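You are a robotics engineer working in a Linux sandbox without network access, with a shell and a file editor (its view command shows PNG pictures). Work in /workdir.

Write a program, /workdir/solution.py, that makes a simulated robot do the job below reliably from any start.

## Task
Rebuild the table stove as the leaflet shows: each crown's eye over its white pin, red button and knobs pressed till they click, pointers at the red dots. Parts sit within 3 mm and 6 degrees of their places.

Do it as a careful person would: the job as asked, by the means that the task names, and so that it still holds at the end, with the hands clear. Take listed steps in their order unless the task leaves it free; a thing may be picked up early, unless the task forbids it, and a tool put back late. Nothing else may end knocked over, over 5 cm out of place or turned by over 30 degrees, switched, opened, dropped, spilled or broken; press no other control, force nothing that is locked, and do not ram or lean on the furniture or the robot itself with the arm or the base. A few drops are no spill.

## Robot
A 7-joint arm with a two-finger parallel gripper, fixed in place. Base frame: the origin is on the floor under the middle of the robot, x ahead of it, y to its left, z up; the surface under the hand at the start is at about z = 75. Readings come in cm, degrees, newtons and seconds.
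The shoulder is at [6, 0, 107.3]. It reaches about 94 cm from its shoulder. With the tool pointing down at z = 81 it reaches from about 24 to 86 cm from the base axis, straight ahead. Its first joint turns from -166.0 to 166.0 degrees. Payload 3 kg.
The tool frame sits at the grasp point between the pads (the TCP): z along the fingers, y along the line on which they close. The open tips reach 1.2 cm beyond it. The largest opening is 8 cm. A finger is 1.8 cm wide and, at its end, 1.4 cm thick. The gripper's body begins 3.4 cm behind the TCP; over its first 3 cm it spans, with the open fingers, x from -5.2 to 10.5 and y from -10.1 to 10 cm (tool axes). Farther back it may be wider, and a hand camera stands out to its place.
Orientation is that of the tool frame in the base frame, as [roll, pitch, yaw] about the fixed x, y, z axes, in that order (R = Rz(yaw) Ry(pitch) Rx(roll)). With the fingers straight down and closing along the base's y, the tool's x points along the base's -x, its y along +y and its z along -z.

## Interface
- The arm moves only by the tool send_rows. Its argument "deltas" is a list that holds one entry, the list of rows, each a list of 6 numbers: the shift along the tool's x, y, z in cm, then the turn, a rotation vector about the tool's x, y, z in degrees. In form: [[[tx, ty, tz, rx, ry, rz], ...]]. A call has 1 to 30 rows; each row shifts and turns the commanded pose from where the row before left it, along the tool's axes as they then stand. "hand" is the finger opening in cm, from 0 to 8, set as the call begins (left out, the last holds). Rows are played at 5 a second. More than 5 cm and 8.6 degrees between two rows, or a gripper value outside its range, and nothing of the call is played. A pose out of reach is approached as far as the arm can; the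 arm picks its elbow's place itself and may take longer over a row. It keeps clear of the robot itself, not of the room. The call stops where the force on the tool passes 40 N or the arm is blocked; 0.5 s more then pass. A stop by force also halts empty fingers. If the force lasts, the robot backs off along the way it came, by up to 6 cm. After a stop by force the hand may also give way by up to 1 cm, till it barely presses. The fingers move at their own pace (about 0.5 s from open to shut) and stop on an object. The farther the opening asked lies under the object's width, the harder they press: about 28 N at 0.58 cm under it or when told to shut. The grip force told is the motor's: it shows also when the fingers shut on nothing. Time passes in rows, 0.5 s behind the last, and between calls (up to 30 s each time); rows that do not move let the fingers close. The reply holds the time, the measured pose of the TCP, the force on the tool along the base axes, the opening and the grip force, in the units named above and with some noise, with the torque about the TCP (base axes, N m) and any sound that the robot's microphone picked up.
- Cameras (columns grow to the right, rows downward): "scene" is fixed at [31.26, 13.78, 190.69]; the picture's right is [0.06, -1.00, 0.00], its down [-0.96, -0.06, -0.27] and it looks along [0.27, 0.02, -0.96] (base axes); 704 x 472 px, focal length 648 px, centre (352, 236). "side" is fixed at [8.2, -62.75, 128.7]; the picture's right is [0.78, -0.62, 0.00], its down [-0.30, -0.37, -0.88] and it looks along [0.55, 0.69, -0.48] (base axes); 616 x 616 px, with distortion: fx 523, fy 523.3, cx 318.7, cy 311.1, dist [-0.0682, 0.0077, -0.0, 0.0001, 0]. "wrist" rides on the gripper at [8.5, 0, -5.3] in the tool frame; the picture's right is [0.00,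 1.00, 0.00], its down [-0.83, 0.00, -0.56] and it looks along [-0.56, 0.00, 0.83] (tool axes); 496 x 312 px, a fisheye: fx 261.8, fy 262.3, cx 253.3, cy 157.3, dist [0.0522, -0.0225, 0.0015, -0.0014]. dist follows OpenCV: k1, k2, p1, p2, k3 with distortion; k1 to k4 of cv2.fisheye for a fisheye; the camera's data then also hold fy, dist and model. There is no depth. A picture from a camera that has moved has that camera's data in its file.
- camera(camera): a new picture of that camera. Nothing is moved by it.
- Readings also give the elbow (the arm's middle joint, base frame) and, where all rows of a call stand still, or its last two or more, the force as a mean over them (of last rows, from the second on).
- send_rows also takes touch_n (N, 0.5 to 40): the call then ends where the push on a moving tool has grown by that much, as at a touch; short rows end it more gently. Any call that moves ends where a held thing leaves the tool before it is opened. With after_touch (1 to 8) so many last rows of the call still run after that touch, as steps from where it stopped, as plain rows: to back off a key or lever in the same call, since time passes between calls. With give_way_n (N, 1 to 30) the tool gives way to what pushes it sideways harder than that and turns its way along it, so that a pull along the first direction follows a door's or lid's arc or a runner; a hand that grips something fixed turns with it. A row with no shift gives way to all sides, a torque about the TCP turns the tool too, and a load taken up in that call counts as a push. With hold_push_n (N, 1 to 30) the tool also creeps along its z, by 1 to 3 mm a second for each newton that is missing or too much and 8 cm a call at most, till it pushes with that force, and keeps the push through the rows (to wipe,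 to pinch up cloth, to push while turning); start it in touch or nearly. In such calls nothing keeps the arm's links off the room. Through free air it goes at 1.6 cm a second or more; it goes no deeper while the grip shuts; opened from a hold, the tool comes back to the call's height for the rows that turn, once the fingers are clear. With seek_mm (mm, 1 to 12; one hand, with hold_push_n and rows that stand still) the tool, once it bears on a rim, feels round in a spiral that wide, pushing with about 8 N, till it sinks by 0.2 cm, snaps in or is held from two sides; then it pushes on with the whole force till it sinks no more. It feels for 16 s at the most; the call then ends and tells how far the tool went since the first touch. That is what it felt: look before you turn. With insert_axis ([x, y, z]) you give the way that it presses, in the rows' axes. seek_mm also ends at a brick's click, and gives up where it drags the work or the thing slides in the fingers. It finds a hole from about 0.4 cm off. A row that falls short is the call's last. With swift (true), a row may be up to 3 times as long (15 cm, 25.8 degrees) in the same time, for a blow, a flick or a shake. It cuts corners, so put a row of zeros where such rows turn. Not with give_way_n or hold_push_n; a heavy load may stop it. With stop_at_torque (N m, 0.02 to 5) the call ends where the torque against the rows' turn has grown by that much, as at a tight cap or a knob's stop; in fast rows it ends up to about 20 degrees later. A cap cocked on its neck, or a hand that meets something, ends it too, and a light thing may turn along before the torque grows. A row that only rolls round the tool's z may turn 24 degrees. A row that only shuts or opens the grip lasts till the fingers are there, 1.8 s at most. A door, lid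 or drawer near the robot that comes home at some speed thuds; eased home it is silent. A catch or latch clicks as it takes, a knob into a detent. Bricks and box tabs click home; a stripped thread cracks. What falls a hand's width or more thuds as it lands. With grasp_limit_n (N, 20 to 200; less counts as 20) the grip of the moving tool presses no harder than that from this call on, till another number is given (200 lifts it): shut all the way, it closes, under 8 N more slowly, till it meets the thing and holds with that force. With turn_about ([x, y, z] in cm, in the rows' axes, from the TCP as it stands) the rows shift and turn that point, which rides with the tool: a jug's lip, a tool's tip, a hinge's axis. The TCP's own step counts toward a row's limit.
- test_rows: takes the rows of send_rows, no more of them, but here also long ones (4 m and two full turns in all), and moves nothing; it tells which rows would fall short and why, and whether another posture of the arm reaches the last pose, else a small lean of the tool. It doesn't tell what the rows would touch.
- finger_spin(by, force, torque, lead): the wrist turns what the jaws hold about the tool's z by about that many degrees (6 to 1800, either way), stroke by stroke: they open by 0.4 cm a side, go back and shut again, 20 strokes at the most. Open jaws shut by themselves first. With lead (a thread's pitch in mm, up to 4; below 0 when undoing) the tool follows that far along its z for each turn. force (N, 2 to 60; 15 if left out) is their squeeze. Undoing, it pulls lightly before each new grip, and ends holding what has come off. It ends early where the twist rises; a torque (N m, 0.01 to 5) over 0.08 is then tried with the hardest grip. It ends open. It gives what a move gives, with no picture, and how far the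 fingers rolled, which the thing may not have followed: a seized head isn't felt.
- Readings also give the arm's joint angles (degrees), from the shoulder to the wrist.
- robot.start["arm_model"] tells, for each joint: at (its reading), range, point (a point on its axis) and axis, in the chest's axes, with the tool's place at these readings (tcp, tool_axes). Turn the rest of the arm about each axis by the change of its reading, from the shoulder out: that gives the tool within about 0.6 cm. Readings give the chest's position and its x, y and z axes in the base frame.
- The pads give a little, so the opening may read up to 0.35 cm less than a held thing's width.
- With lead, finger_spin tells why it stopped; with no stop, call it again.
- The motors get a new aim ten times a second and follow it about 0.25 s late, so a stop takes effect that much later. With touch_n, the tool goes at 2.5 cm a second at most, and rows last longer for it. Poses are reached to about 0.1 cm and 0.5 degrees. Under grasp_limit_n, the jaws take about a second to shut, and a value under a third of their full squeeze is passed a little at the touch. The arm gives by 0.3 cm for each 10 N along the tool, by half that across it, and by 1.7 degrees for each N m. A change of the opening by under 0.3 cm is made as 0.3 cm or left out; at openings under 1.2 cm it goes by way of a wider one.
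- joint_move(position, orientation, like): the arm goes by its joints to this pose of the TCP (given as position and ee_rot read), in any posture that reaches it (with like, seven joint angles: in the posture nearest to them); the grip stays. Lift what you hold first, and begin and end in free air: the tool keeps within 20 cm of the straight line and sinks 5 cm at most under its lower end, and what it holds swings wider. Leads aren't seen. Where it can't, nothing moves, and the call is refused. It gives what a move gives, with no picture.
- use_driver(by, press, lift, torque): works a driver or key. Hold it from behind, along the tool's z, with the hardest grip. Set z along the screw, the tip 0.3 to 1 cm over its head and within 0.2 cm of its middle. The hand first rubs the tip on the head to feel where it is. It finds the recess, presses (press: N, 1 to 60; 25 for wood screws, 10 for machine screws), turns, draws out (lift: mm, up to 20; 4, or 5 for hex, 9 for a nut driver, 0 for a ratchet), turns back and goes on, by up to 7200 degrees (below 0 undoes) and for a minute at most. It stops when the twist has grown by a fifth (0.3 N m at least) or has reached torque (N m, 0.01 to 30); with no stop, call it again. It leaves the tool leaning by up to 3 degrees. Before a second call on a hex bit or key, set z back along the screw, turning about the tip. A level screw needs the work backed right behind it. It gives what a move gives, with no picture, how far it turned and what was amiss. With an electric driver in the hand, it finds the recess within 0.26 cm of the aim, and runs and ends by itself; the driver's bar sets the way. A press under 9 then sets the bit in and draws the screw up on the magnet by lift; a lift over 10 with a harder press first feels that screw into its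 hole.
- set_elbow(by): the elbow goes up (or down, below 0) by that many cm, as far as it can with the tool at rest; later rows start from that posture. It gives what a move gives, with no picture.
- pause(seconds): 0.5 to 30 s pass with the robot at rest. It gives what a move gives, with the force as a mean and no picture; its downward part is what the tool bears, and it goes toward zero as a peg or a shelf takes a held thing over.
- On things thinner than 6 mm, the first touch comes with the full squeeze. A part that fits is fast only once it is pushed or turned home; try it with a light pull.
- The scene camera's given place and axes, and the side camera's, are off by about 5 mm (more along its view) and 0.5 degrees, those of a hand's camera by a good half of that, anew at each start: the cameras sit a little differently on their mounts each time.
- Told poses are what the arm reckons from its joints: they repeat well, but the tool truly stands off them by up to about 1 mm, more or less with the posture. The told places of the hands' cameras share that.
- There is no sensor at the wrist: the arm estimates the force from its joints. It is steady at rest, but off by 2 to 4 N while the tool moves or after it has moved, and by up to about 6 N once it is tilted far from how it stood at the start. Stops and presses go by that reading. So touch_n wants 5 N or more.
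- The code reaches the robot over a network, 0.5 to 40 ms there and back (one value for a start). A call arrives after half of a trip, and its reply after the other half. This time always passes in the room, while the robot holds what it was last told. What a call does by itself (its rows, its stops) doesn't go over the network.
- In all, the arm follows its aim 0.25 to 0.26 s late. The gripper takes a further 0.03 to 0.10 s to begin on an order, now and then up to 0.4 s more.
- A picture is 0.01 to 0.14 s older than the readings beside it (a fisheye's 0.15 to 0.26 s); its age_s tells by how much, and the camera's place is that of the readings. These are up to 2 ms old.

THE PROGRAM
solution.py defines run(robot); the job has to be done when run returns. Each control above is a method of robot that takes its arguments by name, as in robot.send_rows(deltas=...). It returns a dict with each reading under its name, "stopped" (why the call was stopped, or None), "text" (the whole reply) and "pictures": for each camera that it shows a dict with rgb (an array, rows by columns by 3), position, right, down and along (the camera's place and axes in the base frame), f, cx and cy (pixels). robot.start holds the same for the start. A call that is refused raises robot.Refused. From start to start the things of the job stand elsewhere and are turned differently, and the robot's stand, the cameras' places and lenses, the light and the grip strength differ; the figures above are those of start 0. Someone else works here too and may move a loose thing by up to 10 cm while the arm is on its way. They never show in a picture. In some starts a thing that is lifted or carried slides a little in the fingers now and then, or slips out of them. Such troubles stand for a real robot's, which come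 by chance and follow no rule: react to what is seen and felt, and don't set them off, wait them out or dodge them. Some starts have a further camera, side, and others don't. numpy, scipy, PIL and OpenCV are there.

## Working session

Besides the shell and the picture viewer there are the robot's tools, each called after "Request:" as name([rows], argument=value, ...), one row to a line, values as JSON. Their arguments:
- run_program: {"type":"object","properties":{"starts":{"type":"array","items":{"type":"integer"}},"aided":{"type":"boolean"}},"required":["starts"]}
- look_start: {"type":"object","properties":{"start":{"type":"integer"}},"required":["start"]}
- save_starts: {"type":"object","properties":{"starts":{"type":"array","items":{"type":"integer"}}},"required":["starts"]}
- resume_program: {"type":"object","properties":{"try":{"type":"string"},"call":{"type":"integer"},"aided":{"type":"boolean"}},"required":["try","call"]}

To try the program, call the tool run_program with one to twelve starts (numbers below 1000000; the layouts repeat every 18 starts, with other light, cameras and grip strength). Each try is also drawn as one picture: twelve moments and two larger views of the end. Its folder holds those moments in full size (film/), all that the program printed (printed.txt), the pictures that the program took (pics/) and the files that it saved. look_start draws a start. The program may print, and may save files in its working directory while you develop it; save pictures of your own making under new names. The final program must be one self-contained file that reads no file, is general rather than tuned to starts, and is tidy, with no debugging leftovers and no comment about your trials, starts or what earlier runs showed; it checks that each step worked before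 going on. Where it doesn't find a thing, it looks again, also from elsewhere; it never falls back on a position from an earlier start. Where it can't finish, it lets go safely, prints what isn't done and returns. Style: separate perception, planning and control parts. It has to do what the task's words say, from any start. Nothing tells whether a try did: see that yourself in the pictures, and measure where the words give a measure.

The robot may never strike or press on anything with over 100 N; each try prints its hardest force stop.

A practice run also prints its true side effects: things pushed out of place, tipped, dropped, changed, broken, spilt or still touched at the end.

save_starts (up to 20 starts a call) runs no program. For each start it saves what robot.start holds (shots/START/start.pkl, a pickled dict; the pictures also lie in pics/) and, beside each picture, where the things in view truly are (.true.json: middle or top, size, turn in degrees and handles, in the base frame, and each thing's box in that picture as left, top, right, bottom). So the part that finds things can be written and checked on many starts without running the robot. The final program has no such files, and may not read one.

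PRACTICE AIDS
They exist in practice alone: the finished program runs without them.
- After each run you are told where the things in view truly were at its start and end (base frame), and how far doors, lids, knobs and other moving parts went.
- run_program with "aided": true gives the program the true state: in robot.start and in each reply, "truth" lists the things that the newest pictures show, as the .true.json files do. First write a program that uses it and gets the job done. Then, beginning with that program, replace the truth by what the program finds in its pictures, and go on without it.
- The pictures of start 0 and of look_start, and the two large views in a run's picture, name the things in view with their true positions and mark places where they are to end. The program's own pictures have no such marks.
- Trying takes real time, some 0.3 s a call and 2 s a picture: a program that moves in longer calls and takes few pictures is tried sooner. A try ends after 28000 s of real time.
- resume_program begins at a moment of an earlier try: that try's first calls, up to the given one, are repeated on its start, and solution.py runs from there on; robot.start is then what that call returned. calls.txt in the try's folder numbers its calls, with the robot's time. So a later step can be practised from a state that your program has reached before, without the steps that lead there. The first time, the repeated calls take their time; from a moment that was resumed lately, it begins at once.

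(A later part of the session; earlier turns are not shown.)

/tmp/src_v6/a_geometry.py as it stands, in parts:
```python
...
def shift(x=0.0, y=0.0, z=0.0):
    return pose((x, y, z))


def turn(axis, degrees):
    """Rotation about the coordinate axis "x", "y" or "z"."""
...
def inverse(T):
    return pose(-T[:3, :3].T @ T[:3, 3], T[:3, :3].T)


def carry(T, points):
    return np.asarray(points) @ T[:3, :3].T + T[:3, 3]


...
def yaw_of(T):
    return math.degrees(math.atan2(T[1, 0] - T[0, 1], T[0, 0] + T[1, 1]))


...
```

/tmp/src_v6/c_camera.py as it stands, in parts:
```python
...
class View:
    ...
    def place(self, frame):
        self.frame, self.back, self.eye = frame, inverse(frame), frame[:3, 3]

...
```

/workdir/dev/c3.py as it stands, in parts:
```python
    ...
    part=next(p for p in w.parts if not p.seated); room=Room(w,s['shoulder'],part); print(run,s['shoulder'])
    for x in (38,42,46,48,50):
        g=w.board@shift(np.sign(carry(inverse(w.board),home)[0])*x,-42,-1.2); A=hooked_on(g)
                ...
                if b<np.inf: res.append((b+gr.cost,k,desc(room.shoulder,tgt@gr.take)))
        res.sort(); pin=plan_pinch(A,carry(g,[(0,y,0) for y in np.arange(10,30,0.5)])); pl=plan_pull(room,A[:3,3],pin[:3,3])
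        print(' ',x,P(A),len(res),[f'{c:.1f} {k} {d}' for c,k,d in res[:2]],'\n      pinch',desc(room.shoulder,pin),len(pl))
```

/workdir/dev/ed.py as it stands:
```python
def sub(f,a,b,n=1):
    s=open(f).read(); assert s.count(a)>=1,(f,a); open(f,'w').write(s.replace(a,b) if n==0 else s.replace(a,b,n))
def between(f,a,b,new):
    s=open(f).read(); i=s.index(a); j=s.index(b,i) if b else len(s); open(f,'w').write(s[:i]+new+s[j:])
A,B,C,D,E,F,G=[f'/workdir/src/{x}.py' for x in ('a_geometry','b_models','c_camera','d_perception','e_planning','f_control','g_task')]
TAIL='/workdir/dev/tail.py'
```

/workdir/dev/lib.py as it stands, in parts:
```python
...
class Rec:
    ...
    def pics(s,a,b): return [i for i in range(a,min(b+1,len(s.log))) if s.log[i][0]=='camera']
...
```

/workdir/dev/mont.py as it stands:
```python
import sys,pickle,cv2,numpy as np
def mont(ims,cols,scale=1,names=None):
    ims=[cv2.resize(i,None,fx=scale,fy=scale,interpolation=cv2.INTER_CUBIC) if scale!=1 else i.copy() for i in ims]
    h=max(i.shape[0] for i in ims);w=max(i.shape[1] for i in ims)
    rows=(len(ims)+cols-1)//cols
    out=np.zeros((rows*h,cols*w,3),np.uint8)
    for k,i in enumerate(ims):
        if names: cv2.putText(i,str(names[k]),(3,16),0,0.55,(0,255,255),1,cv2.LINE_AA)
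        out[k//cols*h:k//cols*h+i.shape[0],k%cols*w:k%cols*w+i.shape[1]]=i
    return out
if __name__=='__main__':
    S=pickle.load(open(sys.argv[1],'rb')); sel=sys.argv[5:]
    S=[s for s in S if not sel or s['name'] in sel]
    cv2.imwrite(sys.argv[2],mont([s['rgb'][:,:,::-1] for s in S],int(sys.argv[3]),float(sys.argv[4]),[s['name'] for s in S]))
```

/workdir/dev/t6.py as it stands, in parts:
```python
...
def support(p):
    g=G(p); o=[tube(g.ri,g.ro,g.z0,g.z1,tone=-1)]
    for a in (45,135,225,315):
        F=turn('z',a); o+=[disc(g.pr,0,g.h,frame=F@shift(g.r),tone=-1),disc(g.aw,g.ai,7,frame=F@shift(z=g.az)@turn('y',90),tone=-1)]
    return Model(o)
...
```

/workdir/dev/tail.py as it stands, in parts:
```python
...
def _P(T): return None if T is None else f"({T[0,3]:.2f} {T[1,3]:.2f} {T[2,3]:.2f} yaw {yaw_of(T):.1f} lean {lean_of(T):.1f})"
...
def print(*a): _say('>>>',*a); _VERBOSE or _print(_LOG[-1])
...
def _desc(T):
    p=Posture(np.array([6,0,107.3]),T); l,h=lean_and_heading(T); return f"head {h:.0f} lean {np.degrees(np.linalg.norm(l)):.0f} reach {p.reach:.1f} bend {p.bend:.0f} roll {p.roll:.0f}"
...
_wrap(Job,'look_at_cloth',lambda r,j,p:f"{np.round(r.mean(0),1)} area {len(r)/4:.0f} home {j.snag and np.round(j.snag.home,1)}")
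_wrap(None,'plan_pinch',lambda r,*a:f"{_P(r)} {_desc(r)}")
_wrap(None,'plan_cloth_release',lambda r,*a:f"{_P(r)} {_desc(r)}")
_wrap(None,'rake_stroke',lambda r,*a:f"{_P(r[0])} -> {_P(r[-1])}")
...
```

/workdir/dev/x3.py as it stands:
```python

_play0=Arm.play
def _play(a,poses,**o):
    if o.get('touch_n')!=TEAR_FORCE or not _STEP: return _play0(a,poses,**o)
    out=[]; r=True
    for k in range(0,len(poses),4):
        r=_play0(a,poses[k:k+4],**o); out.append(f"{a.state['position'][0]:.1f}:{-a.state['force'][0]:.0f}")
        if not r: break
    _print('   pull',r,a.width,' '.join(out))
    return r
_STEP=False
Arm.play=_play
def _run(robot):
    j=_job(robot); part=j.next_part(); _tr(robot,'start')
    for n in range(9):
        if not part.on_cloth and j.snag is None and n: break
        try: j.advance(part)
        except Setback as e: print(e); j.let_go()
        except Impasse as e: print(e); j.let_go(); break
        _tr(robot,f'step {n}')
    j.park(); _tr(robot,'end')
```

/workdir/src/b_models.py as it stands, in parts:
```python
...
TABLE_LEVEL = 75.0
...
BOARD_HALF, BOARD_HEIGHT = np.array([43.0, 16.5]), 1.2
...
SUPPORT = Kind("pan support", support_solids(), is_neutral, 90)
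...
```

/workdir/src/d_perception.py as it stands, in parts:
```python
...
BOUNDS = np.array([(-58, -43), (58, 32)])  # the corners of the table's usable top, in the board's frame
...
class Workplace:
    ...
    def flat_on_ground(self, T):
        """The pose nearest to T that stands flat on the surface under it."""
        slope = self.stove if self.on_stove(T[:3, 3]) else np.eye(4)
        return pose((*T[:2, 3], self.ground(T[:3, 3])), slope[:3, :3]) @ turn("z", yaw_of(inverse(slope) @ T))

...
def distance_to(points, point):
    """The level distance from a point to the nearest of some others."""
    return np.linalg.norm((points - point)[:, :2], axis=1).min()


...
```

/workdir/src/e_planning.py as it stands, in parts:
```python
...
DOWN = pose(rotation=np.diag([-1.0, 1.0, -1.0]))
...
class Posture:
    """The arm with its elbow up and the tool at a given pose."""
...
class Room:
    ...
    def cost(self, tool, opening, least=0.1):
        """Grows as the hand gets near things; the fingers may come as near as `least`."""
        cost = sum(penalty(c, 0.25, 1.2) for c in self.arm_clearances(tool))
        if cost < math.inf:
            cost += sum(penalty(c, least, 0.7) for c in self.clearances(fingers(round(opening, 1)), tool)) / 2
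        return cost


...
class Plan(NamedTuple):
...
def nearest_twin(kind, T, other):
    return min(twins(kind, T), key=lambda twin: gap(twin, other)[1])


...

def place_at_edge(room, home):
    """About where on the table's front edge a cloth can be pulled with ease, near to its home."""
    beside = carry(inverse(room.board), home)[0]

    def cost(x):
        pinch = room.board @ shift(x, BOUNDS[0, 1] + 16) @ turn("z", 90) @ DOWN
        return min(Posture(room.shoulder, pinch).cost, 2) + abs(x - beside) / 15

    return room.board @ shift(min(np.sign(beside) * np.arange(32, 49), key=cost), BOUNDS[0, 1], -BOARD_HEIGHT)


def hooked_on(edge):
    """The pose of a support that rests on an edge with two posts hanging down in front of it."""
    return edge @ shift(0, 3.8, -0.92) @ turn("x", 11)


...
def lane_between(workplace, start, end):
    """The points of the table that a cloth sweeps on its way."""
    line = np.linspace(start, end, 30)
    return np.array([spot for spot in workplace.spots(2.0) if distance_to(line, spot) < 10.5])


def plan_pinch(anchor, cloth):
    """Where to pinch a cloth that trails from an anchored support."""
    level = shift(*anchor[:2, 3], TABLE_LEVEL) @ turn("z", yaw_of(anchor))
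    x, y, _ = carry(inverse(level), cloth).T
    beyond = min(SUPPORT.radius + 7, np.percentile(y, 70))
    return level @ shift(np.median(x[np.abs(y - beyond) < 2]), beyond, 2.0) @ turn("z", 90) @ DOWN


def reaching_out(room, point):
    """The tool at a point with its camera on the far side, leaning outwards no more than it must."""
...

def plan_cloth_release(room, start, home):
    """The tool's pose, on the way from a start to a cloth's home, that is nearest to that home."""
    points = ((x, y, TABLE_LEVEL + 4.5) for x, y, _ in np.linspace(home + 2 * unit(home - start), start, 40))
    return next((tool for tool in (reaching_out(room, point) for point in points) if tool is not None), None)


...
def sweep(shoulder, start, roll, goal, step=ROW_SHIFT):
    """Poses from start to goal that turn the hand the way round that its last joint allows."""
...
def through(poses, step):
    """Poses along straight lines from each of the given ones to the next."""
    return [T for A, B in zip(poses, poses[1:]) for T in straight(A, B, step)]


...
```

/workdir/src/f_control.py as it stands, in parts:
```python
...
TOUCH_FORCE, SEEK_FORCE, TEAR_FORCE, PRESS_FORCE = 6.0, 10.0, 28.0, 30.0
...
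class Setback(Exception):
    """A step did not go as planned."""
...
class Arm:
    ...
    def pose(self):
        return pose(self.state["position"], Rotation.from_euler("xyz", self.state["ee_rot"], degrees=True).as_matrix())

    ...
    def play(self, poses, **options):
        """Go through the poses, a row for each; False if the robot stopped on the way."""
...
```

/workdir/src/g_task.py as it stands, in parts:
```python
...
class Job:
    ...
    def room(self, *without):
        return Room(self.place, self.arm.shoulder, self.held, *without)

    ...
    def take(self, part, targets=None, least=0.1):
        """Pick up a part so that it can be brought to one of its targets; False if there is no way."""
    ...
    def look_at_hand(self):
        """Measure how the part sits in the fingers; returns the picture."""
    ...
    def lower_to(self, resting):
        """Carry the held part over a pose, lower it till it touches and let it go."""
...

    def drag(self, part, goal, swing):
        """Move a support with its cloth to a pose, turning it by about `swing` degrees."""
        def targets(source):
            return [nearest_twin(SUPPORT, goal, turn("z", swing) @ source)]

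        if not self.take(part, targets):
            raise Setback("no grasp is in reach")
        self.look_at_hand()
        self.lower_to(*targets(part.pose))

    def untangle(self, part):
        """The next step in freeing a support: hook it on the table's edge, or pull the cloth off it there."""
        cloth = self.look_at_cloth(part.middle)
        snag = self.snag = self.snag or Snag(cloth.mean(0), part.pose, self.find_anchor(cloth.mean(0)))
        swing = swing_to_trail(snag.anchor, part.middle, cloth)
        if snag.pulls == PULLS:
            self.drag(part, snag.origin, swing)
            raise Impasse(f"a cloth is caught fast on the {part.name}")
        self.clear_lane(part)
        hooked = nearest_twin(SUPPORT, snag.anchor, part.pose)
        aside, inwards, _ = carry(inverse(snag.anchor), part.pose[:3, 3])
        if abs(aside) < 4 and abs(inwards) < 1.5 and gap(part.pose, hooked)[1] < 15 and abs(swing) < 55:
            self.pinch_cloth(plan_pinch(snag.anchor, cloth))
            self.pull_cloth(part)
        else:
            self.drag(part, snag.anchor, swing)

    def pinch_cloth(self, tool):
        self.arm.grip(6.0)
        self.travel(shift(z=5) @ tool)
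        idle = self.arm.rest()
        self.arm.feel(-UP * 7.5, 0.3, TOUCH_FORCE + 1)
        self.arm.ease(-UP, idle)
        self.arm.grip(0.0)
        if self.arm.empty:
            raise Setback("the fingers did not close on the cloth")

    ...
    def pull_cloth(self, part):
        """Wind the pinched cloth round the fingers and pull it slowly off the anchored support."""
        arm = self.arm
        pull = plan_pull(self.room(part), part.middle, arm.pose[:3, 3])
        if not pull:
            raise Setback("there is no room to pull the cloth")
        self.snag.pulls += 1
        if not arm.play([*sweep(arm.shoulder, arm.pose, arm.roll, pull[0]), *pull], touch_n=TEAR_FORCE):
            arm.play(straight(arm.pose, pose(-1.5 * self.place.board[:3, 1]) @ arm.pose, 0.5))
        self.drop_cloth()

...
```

```bash
cd /workdir && export OMP_NUM_THREADS=1 OPENBLAS_NUM_THREADS=1 && cat > /tmp/e3.py <<'P'
exec(open('/workdir/dev/ed.py').read())
between(E,'def place_at_edge(','def hooked_on(','''def place_at_edge(room, home):
    """A place about on the table's front edge, on the side of a cloth's home and in easy reach."""
    side = np.sign(carry(inverse(room.board), home)[0])
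    places = (room.board @ shift(side * x, BOUNDS[0, 1], -BOARD_HEIGHT) for x in range(36, 48))
    return min(places, key=lambda T: abs(distance_to(T[None, :3, 3], room.shoulder) - 55))


''')
between(E,'def plan_pinch(','def plan_cloth_release(','''def reaching_out(room, point, heading=None):
    """The tool at a point, leaning in or out no more than it should; by default its camera is on the far side."""
    bearing = math.degrees(math.atan2(point[1] - room.shoulder[1], point[0] - room.shoulder[0]))
    swivel = turn("z", 180 if heading is None else heading - bearing)
    tools = {lean: pose(point) @ turn("z", bearing) @ turn("y", -lean) @ swivel @ DOWN for lean in range(-15, 61, 3)}
    costs = {lean: Posture(room.shoulder, tool).cost + abs(lean) / 15 for lean, tool in tools.items()}
    return next((tools[lean] for lean in sorted(costs, key=costs.get)
                 if costs[lean] + room.cost(tools[lean], 0.0, -1) < math.inf), None)


def plan_pinch(room, anchor, cloth):
    """The tool's pose that pinches a cloth which trails from an anchored support."""
    level = shift(*anchor[:2, 3], TABLE_LEVEL) @ turn("z", yaw_of(anchor))
    x, y, _ = carry(inverse(level), cloth).T
    beyond = min(SUPPORT.radius + 7, np.percentile(y, 70))
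    return reaching_out(room, carry(level, (np.median(x[np.abs(y - beyond) < 2]), beyond, 2.0)), yaw_of(level) + 90)


def plan_pull(room, support, pinch):
    """The waypoints, as far as they are in reach, of a pull away from the edge that starts with some slack."""
    back = inverse(room.board)
    (x, y, _), middle = carry(back, pinch), carry(back, support)[0]
    points = carry(room.board, [(x, y - 2, 1.7), *((middle, y + far, 1.7) for far in range(1, 17, 3))])
    return list(itertools.takewhile(lambda tool: tool is not None, (reaching_out(room, point) for point in points)))


''')
sub(E,"distance_to(line, spot) < 10.5","distance_to(line, spot) < 13")
between(G,'    def drag(self, part, goal, swing):','    def untangle(','''    def drag(self, part, goal, swing):
        """Move a support with its cloth to a pose, or as far as one grasp allows, turning it by about `swing`."""
        way = part.pose[:3, 3] - goal[:3, 3]
        for stop in (goal, *(self.place.flat_on_ground(pose(share * way) @ goal) for share in (0.25, 0.45, 0.65))):
            def targets(source, stop=stop):
                return [nearest_twin(SUPPORT, stop, turn("z", swing) @ source)]

            if self.take(part, targets):
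                self.look_at_hand()
                self.lower_to(*targets(part.pose))
                return
        raise Setback("no grasp is in reach")

''')
sub(G,"self.pinch_cloth(plan_pinch(snag.anchor, cloth))","self.pinch_cloth(plan_pinch(self.room(part), snag.anchor, cloth))")
sub(G,'''    def pinch_cloth(self, tool):
''','''    def pinch_cloth(self, tool):
        if tool is None:
            raise Setback("the cloth is out of reach")
''')
sub(G,"if not pull:","if len(pull) < 3:")
sub(G,'''        if not arm.play([*sweep(arm.shoulder, arm.pose, arm.roll, pull[0]), *pull], touch_n=TEAR_FORCE):
''','''        winding = sweep(arm.shoulder, arm.pose, arm.roll, pull[0])
        if not arm.play(winding + through(pull, 0.25), touch_n=TEAR_FORCE):
''')
sub(TAIL,"lambda r,*a:f\"{_P(r)} {_desc(r)}\")\n_wrap(None,'plan_cloth_release'","lambda r,*a:f\"{_P(r)} {_desc(r)}\")\n_wrap(None,'plan_cloth_release'")
P
python /tmp/e3.py && sed -i 's/pin=plan_pinch(A,/pin=plan_pinch(room,A,/; s/for x in (38,42,46,48,50):/for x in (47,):/; s/len(pl))$/[desc(room.shoulder,t) for t in pl], P(place_at_edge(room,np.array(home))))/' dev/c3.py && python dev/c3.py && sed -i 's/^_STEP=False/_STEP=True/' dev/x3.py && python dev/mk.py dev/x3.py 029_start15@269 029_start2@386 029_start7@253
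```

```text
029_start15 [ 6.0100e+00 -1.0000e-02  1.0729e+02]
  47 (27.82 -26.31 74.07 yaw -89.7 lean 11.0) 18 ['0.4 0 head -44 lean 13 reach 36.3 bend 29 swiv 11 roll -20', '0.6 0 head -43 lean 18 reach 38.4 bend 37 swiv 7 roll -16'] 
      pinch head 0 lean 9 reach 40.0 bend 26 swiv 0 roll -36 ['head 142 lean 9 reach 38.3 bend 26 swiv 0 roll -180', 'head 145 lean 6 reach 39.6 bend 23 swiv 0 roll -180', 'head 147 lean 6 reach 42.0 bend 26 swiv 0 roll -180', 'head 149 lean 3 reach 43.5 bend 24 swiv 0 roll -180', 'head 150 lean 3 reach 46.0 bend 26 swiv 0 roll -180', 'head 152 lean 0 reach 47.6 bend 25 swiv 0 roll -180', 'head 153 lean 0 reach 50.2 bend 27 swiv 0 roll -180'] (23.02 -26.33 74.99 yaw -89.7 lean 0.0)
029_start2 [ 6.0100e+00 -1.7600e-02  1.0729e+02]
  47 (32.13 -31.00 74.05 yaw -90.1 lean 11.0) 29 ['0.2 0 head -44 lean 9 reach 40.5 bend 26 swiv 13 roll -22', '0.4 0 head -44 lean 13 reach 42.5 bend 34 swiv 9 roll -17'] 
      pinch head -0 lean 3 reach 44.2 bend 23 swiv 0 roll -37 ['head 141 lean 3 reach 42.4 bend 23 swiv 0 roll -180', 'head 143 lean 3 reach 44.8 bend 25 swiv 0 roll -180', 'head 145 lean 0 reach 46.2 bend 23 swiv 0 roll -180', 'head 147 lean 0 reach 48.6 bend 26 swiv 0 roll -180', 'head 148 lean 0 reach 51.1 bend 28 swiv 0 roll -180', 'head 150 lean 0 reach 53.6 bend 31 swiv 0 roll -180', 'head 151 lean 0 reach 56.2 bend 34 swiv 0 roll -180'] (27.33 -30.99 74.97 yaw -90.1 lean 0.0)
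029_start7 [6.000e+00 1.000e-02 1.073e+02]
  47 (27.43 58.21 74.06 yaw -90.0 lean 11.0) 73 ['0.0 1 head 45 lean 11 reach 58.4 bend 35 swiv 12 roll 39', '0.0 1 head 45 lean 8 reach 60.1 bend 43 swiv 8 roll 33'] 
      pinch head 0 lean 0 reach 60.2 bend 39 swiv 0 roll 58 ['head -120 lean 0 reach 59.1 bend 38 swiv 0 roll -180', 'head -122 lean 0 reach 60.6 bend 40 swiv 0 roll -180', 'head -124 lean 0 reach 62.3 bend 43 swiv 0 roll -180', 'head -126 lean 0 reach 64.0 bend 45 swiv 0 roll -180', 'head -128 lean 0 reach 65.8 bend 49 swiv 0 roll -180', 'head -130 lean 0 reach 67.6 bend 52 swiv 0 roll -180', 'head -132 lean 3 reach 68.6 bend 51 swiv 0 roll -180'] (22.63 52.21 74.98 yaw -90.0 lean 0.0)
```

Request:
resume_program(try="029_start15", call=269, aided=true)

```text
start 15: the program ran to its end; ended at 852 s after 268 calls; force stops 0; side effects: linen napkin was pushed out of place; picture: runs/045_start15/film.png
truly, at the start (base frame, cm): cream table stove middle [62.7, 21.0, 80.0], turned -90.0 degrees; steel drip ring middle [56.5, 56.0, 76.9], turned -90.0 degrees; large brass crown middle [77.4, 44.4, 77.2], turned -115.0 degrees; large black burner lid middle [68.2, 44.6, 76.9], turned -90.0 degrees; round pan support middle [73.5, 56.2, 78.5], turned -100.0 degrees; steel drip ring middle [48.5, -18.9, 76.6], turned -17.0 degrees; small brass crown middle [77.4, -2.4, 77.2], turned -65.0 degrees; small black burner lid middle [68.2, -2.6, 76.9], turned -90.0 degrees; round pan support middle [77.8, -22.6, 78.0], turned -68.0 degrees; black stove knob middle [60.5, 44.6, 77.4], turned -60.0 degrees; black stove knob middle [61.5, -9.2, 77.4], turned 6.0 degrees; red spark button middle [53.5, -4.9, 77.1], turned -132.0 degrees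; grey stove board middle [65.7, 21.0, 75.6], turned -90.0 degrees
truly, at the end (base frame, cm): cream table stove middle [62.7, 21.0, 80.0], turned -90.0 degrees; steel drip ring middle [65.1, 29.8, 82.4], turned -161.0 degrees; large brass crown middle [65.6, 29.8, 83.2], turned -90.0 degrees; large black burner lid middle [65.1, 29.8, 84.3], turned -85.0 degrees; round pan support middle [65.1, 29.8, 84.0], turned 0.0 degrees; steel drip ring middle [65.1, 12.2, 82.4], turned 18.0 degrees; small brass crown middle [65.6, 12.2, 83.2], turned -90.0 degrees; small black burner lid middle [64.9, 12.1, 84.3], turned -141.0 degrees; round pan support middle [26.8, -26.1, 76.3], turned -90.0 degrees; black stove knob middle [60.5, 44.6, 77.4], turned -60.0 degrees; black stove knob middle [60.4, -2.7, 77.4], turned 15.0 degrees; red spark button middle [53.5, -4.9, 77.1], turned -132.0 degrees; yellow napkin middle [38.8, -26.5, 75.9], its own corners [[36.5, -37.5, 75.1], [53.2, -25.5, 75.1], [45.0, -13.3, 75.2], [41.7, -35.0, 75.1]], 40% lying open
state 029_start15@269
#1 start [('round ', [77.8, -22.6, 78.0], -68.0, 7), ('grey s', [65.7, 21.0, 75.6], -90.0, 0)]
#69 step 0 [('round ', [40.1, -25.1, 77.4], -90.0, 1), ('yellow', [54.9, -26.0, 76.3], None, None)]
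#102 step 1 [('round ', [26.8, -26.1, 76.3], -90.0, 12), ('yellow', [38.8, -26.8, 76.0], None, None)]
#122 t583 >>> the fingers did not close on the cloth
#125 step 2 [('round ', [26.8, -26.1, 76.3], -90.0, 12), ('yellow', [38.8, -26.8, 76.0], None, None)]
#145 t626 >>> the fingers did not close on the cloth
#148 step 3 [('round ', [26.8, -26.1, 76.3], -90.0, 12), ('yellow', [38.8, -26.7, 76.0], None, None)]
#168 t671 >>> the fingers did not close on the cloth
#171 step 4 [('round ', [26.8, -26.1, 76.3], -90.0, 12), ('yellow', [38.8, -26.6, 75.9], None, None)]
#192 t716 >>> the fingers did not close on the cloth
#195 step 5 [('round ', [26.8, -26.1, 76.3], -90.0, 12), ('yellow', [38.8, -26.5, 75.9], None, None)]
#216 t761 >>> the fingers did not close on the cloth
#219 step 6 [('round ', [26.8, -26.1, 76.3], -90.0, 12), ('yellow', [38.8, -26.5, 75.9], None, None)]
#239 t804 >>> the fingers did not close on the cloth
#242 step 7 [('round ', [26.8, -26.1, 76.3], -90.0, 12), ('yellow', [38.8, -26.5, 75.9], None, None)]
#262 t845 >>> the fingers did not close on the cloth
#265 step 8 [('round ', [26.8, -26.1, 76.3], -90.0, 12), ('yellow', [38.8, -26.5, 75.9], None, None)]
#268 end [('round ', [26.8, -26.1, 76.3], -90.0, 12), ('yellow', [38.8, -26.5, 75.9], None, None)]
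```

Request:
resume_program(try="029_start2", call=386, aided=true)

```text
start 2: the program ran to its end; ended at 905 s after 187 calls; force stops 0; side effects: none; picture: runs/046_start2/film.png
truly, at the start (base frame, cm): cream table stove middle [67.7, 16.0, 80.0], turned -90.0 degrees; steel drip ring middle [61.5, 51.0, 76.9], turned -90.0 degrees; large brass crown middle [82.4, 39.4, 77.2], turned -115.0 degrees; large black burner lid middle [73.2, 39.6, 76.9], turned -90.0 degrees; round pan support middle [78.5, 51.2, 78.5], turned -100.0 degrees; steel drip ring middle [52.6, -18.4, 76.7], turned 143.0 degrees; small brass crown middle [81.7, -9.8, 77.2], turned 61.0 degrees; small black burner lid middle [73.2, -7.6, 76.9], turned -90.0 degrees; round pan support middle [83.8, -24.5, 78.0], turned 14.0 degrees; black stove knob middle [65.5, 39.6, 77.4], turned -60.0 degrees; black stove knob middle [65.5, -7.6, 77.4], turned -120.0 degrees; red spark button middle [63.9, -12.5, 77.1], turned 161.0 degrees
truly, at the end (base frame, cm): cream table stove middle [67.7, 16.0, 80.0], turned -90.0 degrees; steel drip ring middle [70.1, 25.0, 82.4], turned -170.0 degrees; large brass crown middle [70.6, 24.8, 83.2], turned -90.0 degrees; large black burner lid middle [69.9, 24.8, 84.3], turned -109.0 degrees; round pan support middle [70.0, 24.8, 84.0], turned 0.0 degrees; steel drip ring middle [70.0, 7.1, 82.4], turned 119.0 degrees; small brass crown middle [70.6, 7.2, 83.2], turned -90.0 degrees; small black burner lid middle [70.0, 7.2, 84.3], turned -162.0 degrees; round pan support middle [47.2, -28.5, 77.4], turned 29.0 degrees; black stove knob middle [65.5, 39.6, 77.4], turned -60.0 degrees; black stove knob middle [65.5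, -7.6, 77.4], turned -120.0 degrees; red spark button middle [63.9, -12.5, 77.1], turned 161.0 degrees
state 029_start2@386
#1 start [('round ', [83.8, -24.5, 78.0], 14.0, 7), ('grey s', [70.7, 16.0, 75.6], -90.0, 0)]
#39 step 0 [('yellow', [57.6, -31.0, 76.3], None, None)]
#73 step 1 [('round ', [32.0, -30.7, 76.3], 1.0, 13), ('yellow', [44.4, -31.3, 76.2], None, None)]
   pull True 0.38 46.2:2 45.7:1 45.2:4 44.6:7 45.0:12 45.5:17 47.0:14 47.3:20 48.0:34 50.7:11 50.6:10 51.2:20 53.3:6 53.6:5 54.4:10 55.5:13 57.0:2 57.6:3 58.6:4 59.6:3 60.6:3 61.7:3 62.6:4
#119 step 2 [('round ', [32.3, -31.4, 76.3], 0.0, 12), ('yellow', [58.9, -32.0, 76.5], None, None)]
#185 step 3 [('yellow', [94.1, -24.5, 76.9], None, None)]
#187 end []
```

```bash
cd /workdir && export OMP_NUM_THREADS=1 OPENBLAS_NUM_THREADS=1 && grep -v "  fit in\|  identify\|  refit\|turn in\|is_home" runs/045_start15/log.txt | cut -c1-200 | awk -F'[# ]' '$2>=100 && $2<150'; grep -v "  fit in\|  identify\|  refit\|turn in\|is_home" runs/046_start2/log.txt | cut -c1-200 | awk -F'[# ]' '$2>=73'; python - <<'P'
exec(open('/workdir/dev/lib.py').read())
r=Rec('045_start15')
for i in range(117,125):
    n,k,o=r.log[i]; print(i,n,{a:b for a,b in k.items() if a!='deltas'},o.get('position'),o.get('force'),o.get('mean force'),o.get('grip_width'))
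print(r.pics(100,150)); print(Rec('046_start2').pics(73,190))
P
```

```text
#101 t544 advance ==== right pan support False
#110 t554 examine right pan support at [ 26.9 -26.1  76. ] -> True (27.34 -26.08 74.07 yaw 0.5 lean 12.7)
#116 t568 look_at_cloth [ 40.5 -25.7  76.7] area 329 home [ 92.2 -19.9  76.7]
#116 t568 swing_to_trail -1
#116 t568 plan_pinch (41.67 -25.04 77.00 yaw -70.3 lean 171.0) head 0 lean 9 reach 39.1 bend 25 roll -35
#121 t581    ! stopped in row 19: the force on the tool changed by as much  None [41.72, -25.13, 76.88] [-1.0, -1.2, 1.6] 5.98 
#122 t583 >>> the fingers did not close on the cloth
#133 t596 examine right pan support at [ 26.9 -26.1  76. ] -> True (27.35 -26.09 74.07 yaw 0.5 lean 12.7)
#139 t611 look_at_cloth [ 40.5 -25.7  76.7] area 328 home [ 92.2 -19.9  76.7]
#139 t611 swing_to_trail -1
#139 t611 plan_pinch (41.67 -24.88 77.00 yaw -70.0 lean 171.0) head 0 lean 9 reach 39.0 bend 25 roll -35
#144 t623    ! stopped in row 19: the force on the tool changed by as much  None [41.8, -24.8, 76.86] [0.6, -0.1, -1.1] 6.0 
#145 t626 >>> the fingers did not close on the cloth
#81 t706 examine right pan support at [ 32.  -30.7  76. ] -> True (32.47 -30.63 74.11 yaw 90.7 lean 12.7)
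#87 t718 look_at_cloth [ 44.8 -31.9  76.7] area 284 home [ 96.8 -24.9  76.7]
#87 t718 swing_to_trail 6
#87 t718 plan_pinch (46.60 -32.41 77.00 yaw -77.3 lean 177.0) head 0 lean 3 reach 45.2 bend 24 roll -39
#92 t730    ! stopped in row 20: the force on the tool changed by as much  None [46.63, -32.41, 76.54] [-2.0, 0.1, 2.1] 6.0 
#93 t736 plan_pull 7 (44.62 -32.41 77.87 yaw 140.0 lean 177.0) head 140 lean 3 reach 43.5 bend 24 roll -180 -> (62.62 -30.60 77.87 yaw 0.0 lean 180.0) head 152 lean 0 reach 56.2 bend 34 roll -180
#118 t770 advance ==== right pan support False
#127 t780 examine right pan support at [ 32.  -30.6  76.1] -> True (32.68 -31.40 74.12 yaw 90.3 lean 11.7)
#130 t784 look_at_cloth [ 56.6 -32.3  76.7] area 230 home [ 96.8 -24.9  76.7]
#130 t784 plan_cloth_release (89.07 -26.36 79.50 yaw 162.4 lean 150.0) head 162 lean 30 reach 70.6 bend 26 roll -180
#135 t799    ! stopped in row 24: the force on the tool changed by as much  None [56.66, -32.38, 76.69] [-2.2, -0.7, 2.3] 5.95 
#147 t824 look_at_cloth [ 90.6 -29.   76.7] area 207 home [ 96.8 -24.9  76.7]
#147 t824 plan_cloth_release fmt TypeError("'NoneType' object is not subscriptable")
#153 t838 examine right pan support at [ 32.3 -31.4  76.1] -> True (32.69 -31.41 74.12 yaw 0.4 lean 11.8)
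#153 t838 rake_stroke (77.17 -37.62 75.89 yaw 32.8 lean 7.0) -> (89.53 -29.65 75.89 yaw 32.8 lean 7.0)
#153 t838 plan_grasp right pan support cost 0.6 [4.72 4.72 4.15 | -9.4 22.7 44.3] head -43 lean 18 reach 45.1 bend 42 roll -16
#165 t856 find_in_hand score 0.75 change [0.03 0.05 -0.06 | 0.2 -0.1 -0.3] width 0.68
#171 t878 plan_set_down (47.21 -28.50 75.00 yaw -60.0 lean 0.0) head -15 lean 24 reach 56.7 bend 61 roll -11
#177 t893    ! stopped in row 16: the force on the tool changed by as much  None [53.71, -30.22, 79.37] [-3.7, 0.7, 2.4] 0.68 
#184 t902 look_at_cloth [ 94.6 -24.6  76.7] area 194 home [ 96.8 -24.9  76.7]
#184 t902 advance ==== right pan support False
#187 t905 cpu 20
117 send_rows {'hand': 6.0} [28.1, -38.68, 111.5] [0.1, 0.1, 0.3] [0.18, 0.05, 0.26] 5.98
118 send_rows {} [41.66, -25.11, 89.51] [0.9, -2.7, 0.3] None 5.98
119 send_rows {} [41.68, -25.05, 82.01] [0.6, -1.8, -0.2] None 5.98
120 send_rows {} [41.68, -25.07, 82.02] [0.5, -1.5, 0.1] [0.49, -1.5, 0.12] 5.98
121 send_rows {'touch_n': 7.0} [41.72, -25.13, 76.88] [-1.0, -1.2, 1.6] None 5.98
122 send_rows {'hand': 0.0} [41.72, -25.13, 76.89] [-0.7, -1.2, 0.0] [-0.76, -1.17, -0.08] 0.0
123 send_rows {'hand': 1.3} [41.72, -25.13, 76.89] [-0.7, -1.3, -0.2] [-0.74, -1.17, -0.2] 1.31
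124 send_rows {} [41.62, -25.46, 80.79] [-0.6, -0.9, -1.0] None 1.31
[102, 107, 110, 113, 116, 125, 130, 133, 136, 139, 148]
[73, 78, 81, 84, 87, 119, 124, 127, 130, 147, 150, 153, 158, 165, 184, 185, 187]
```

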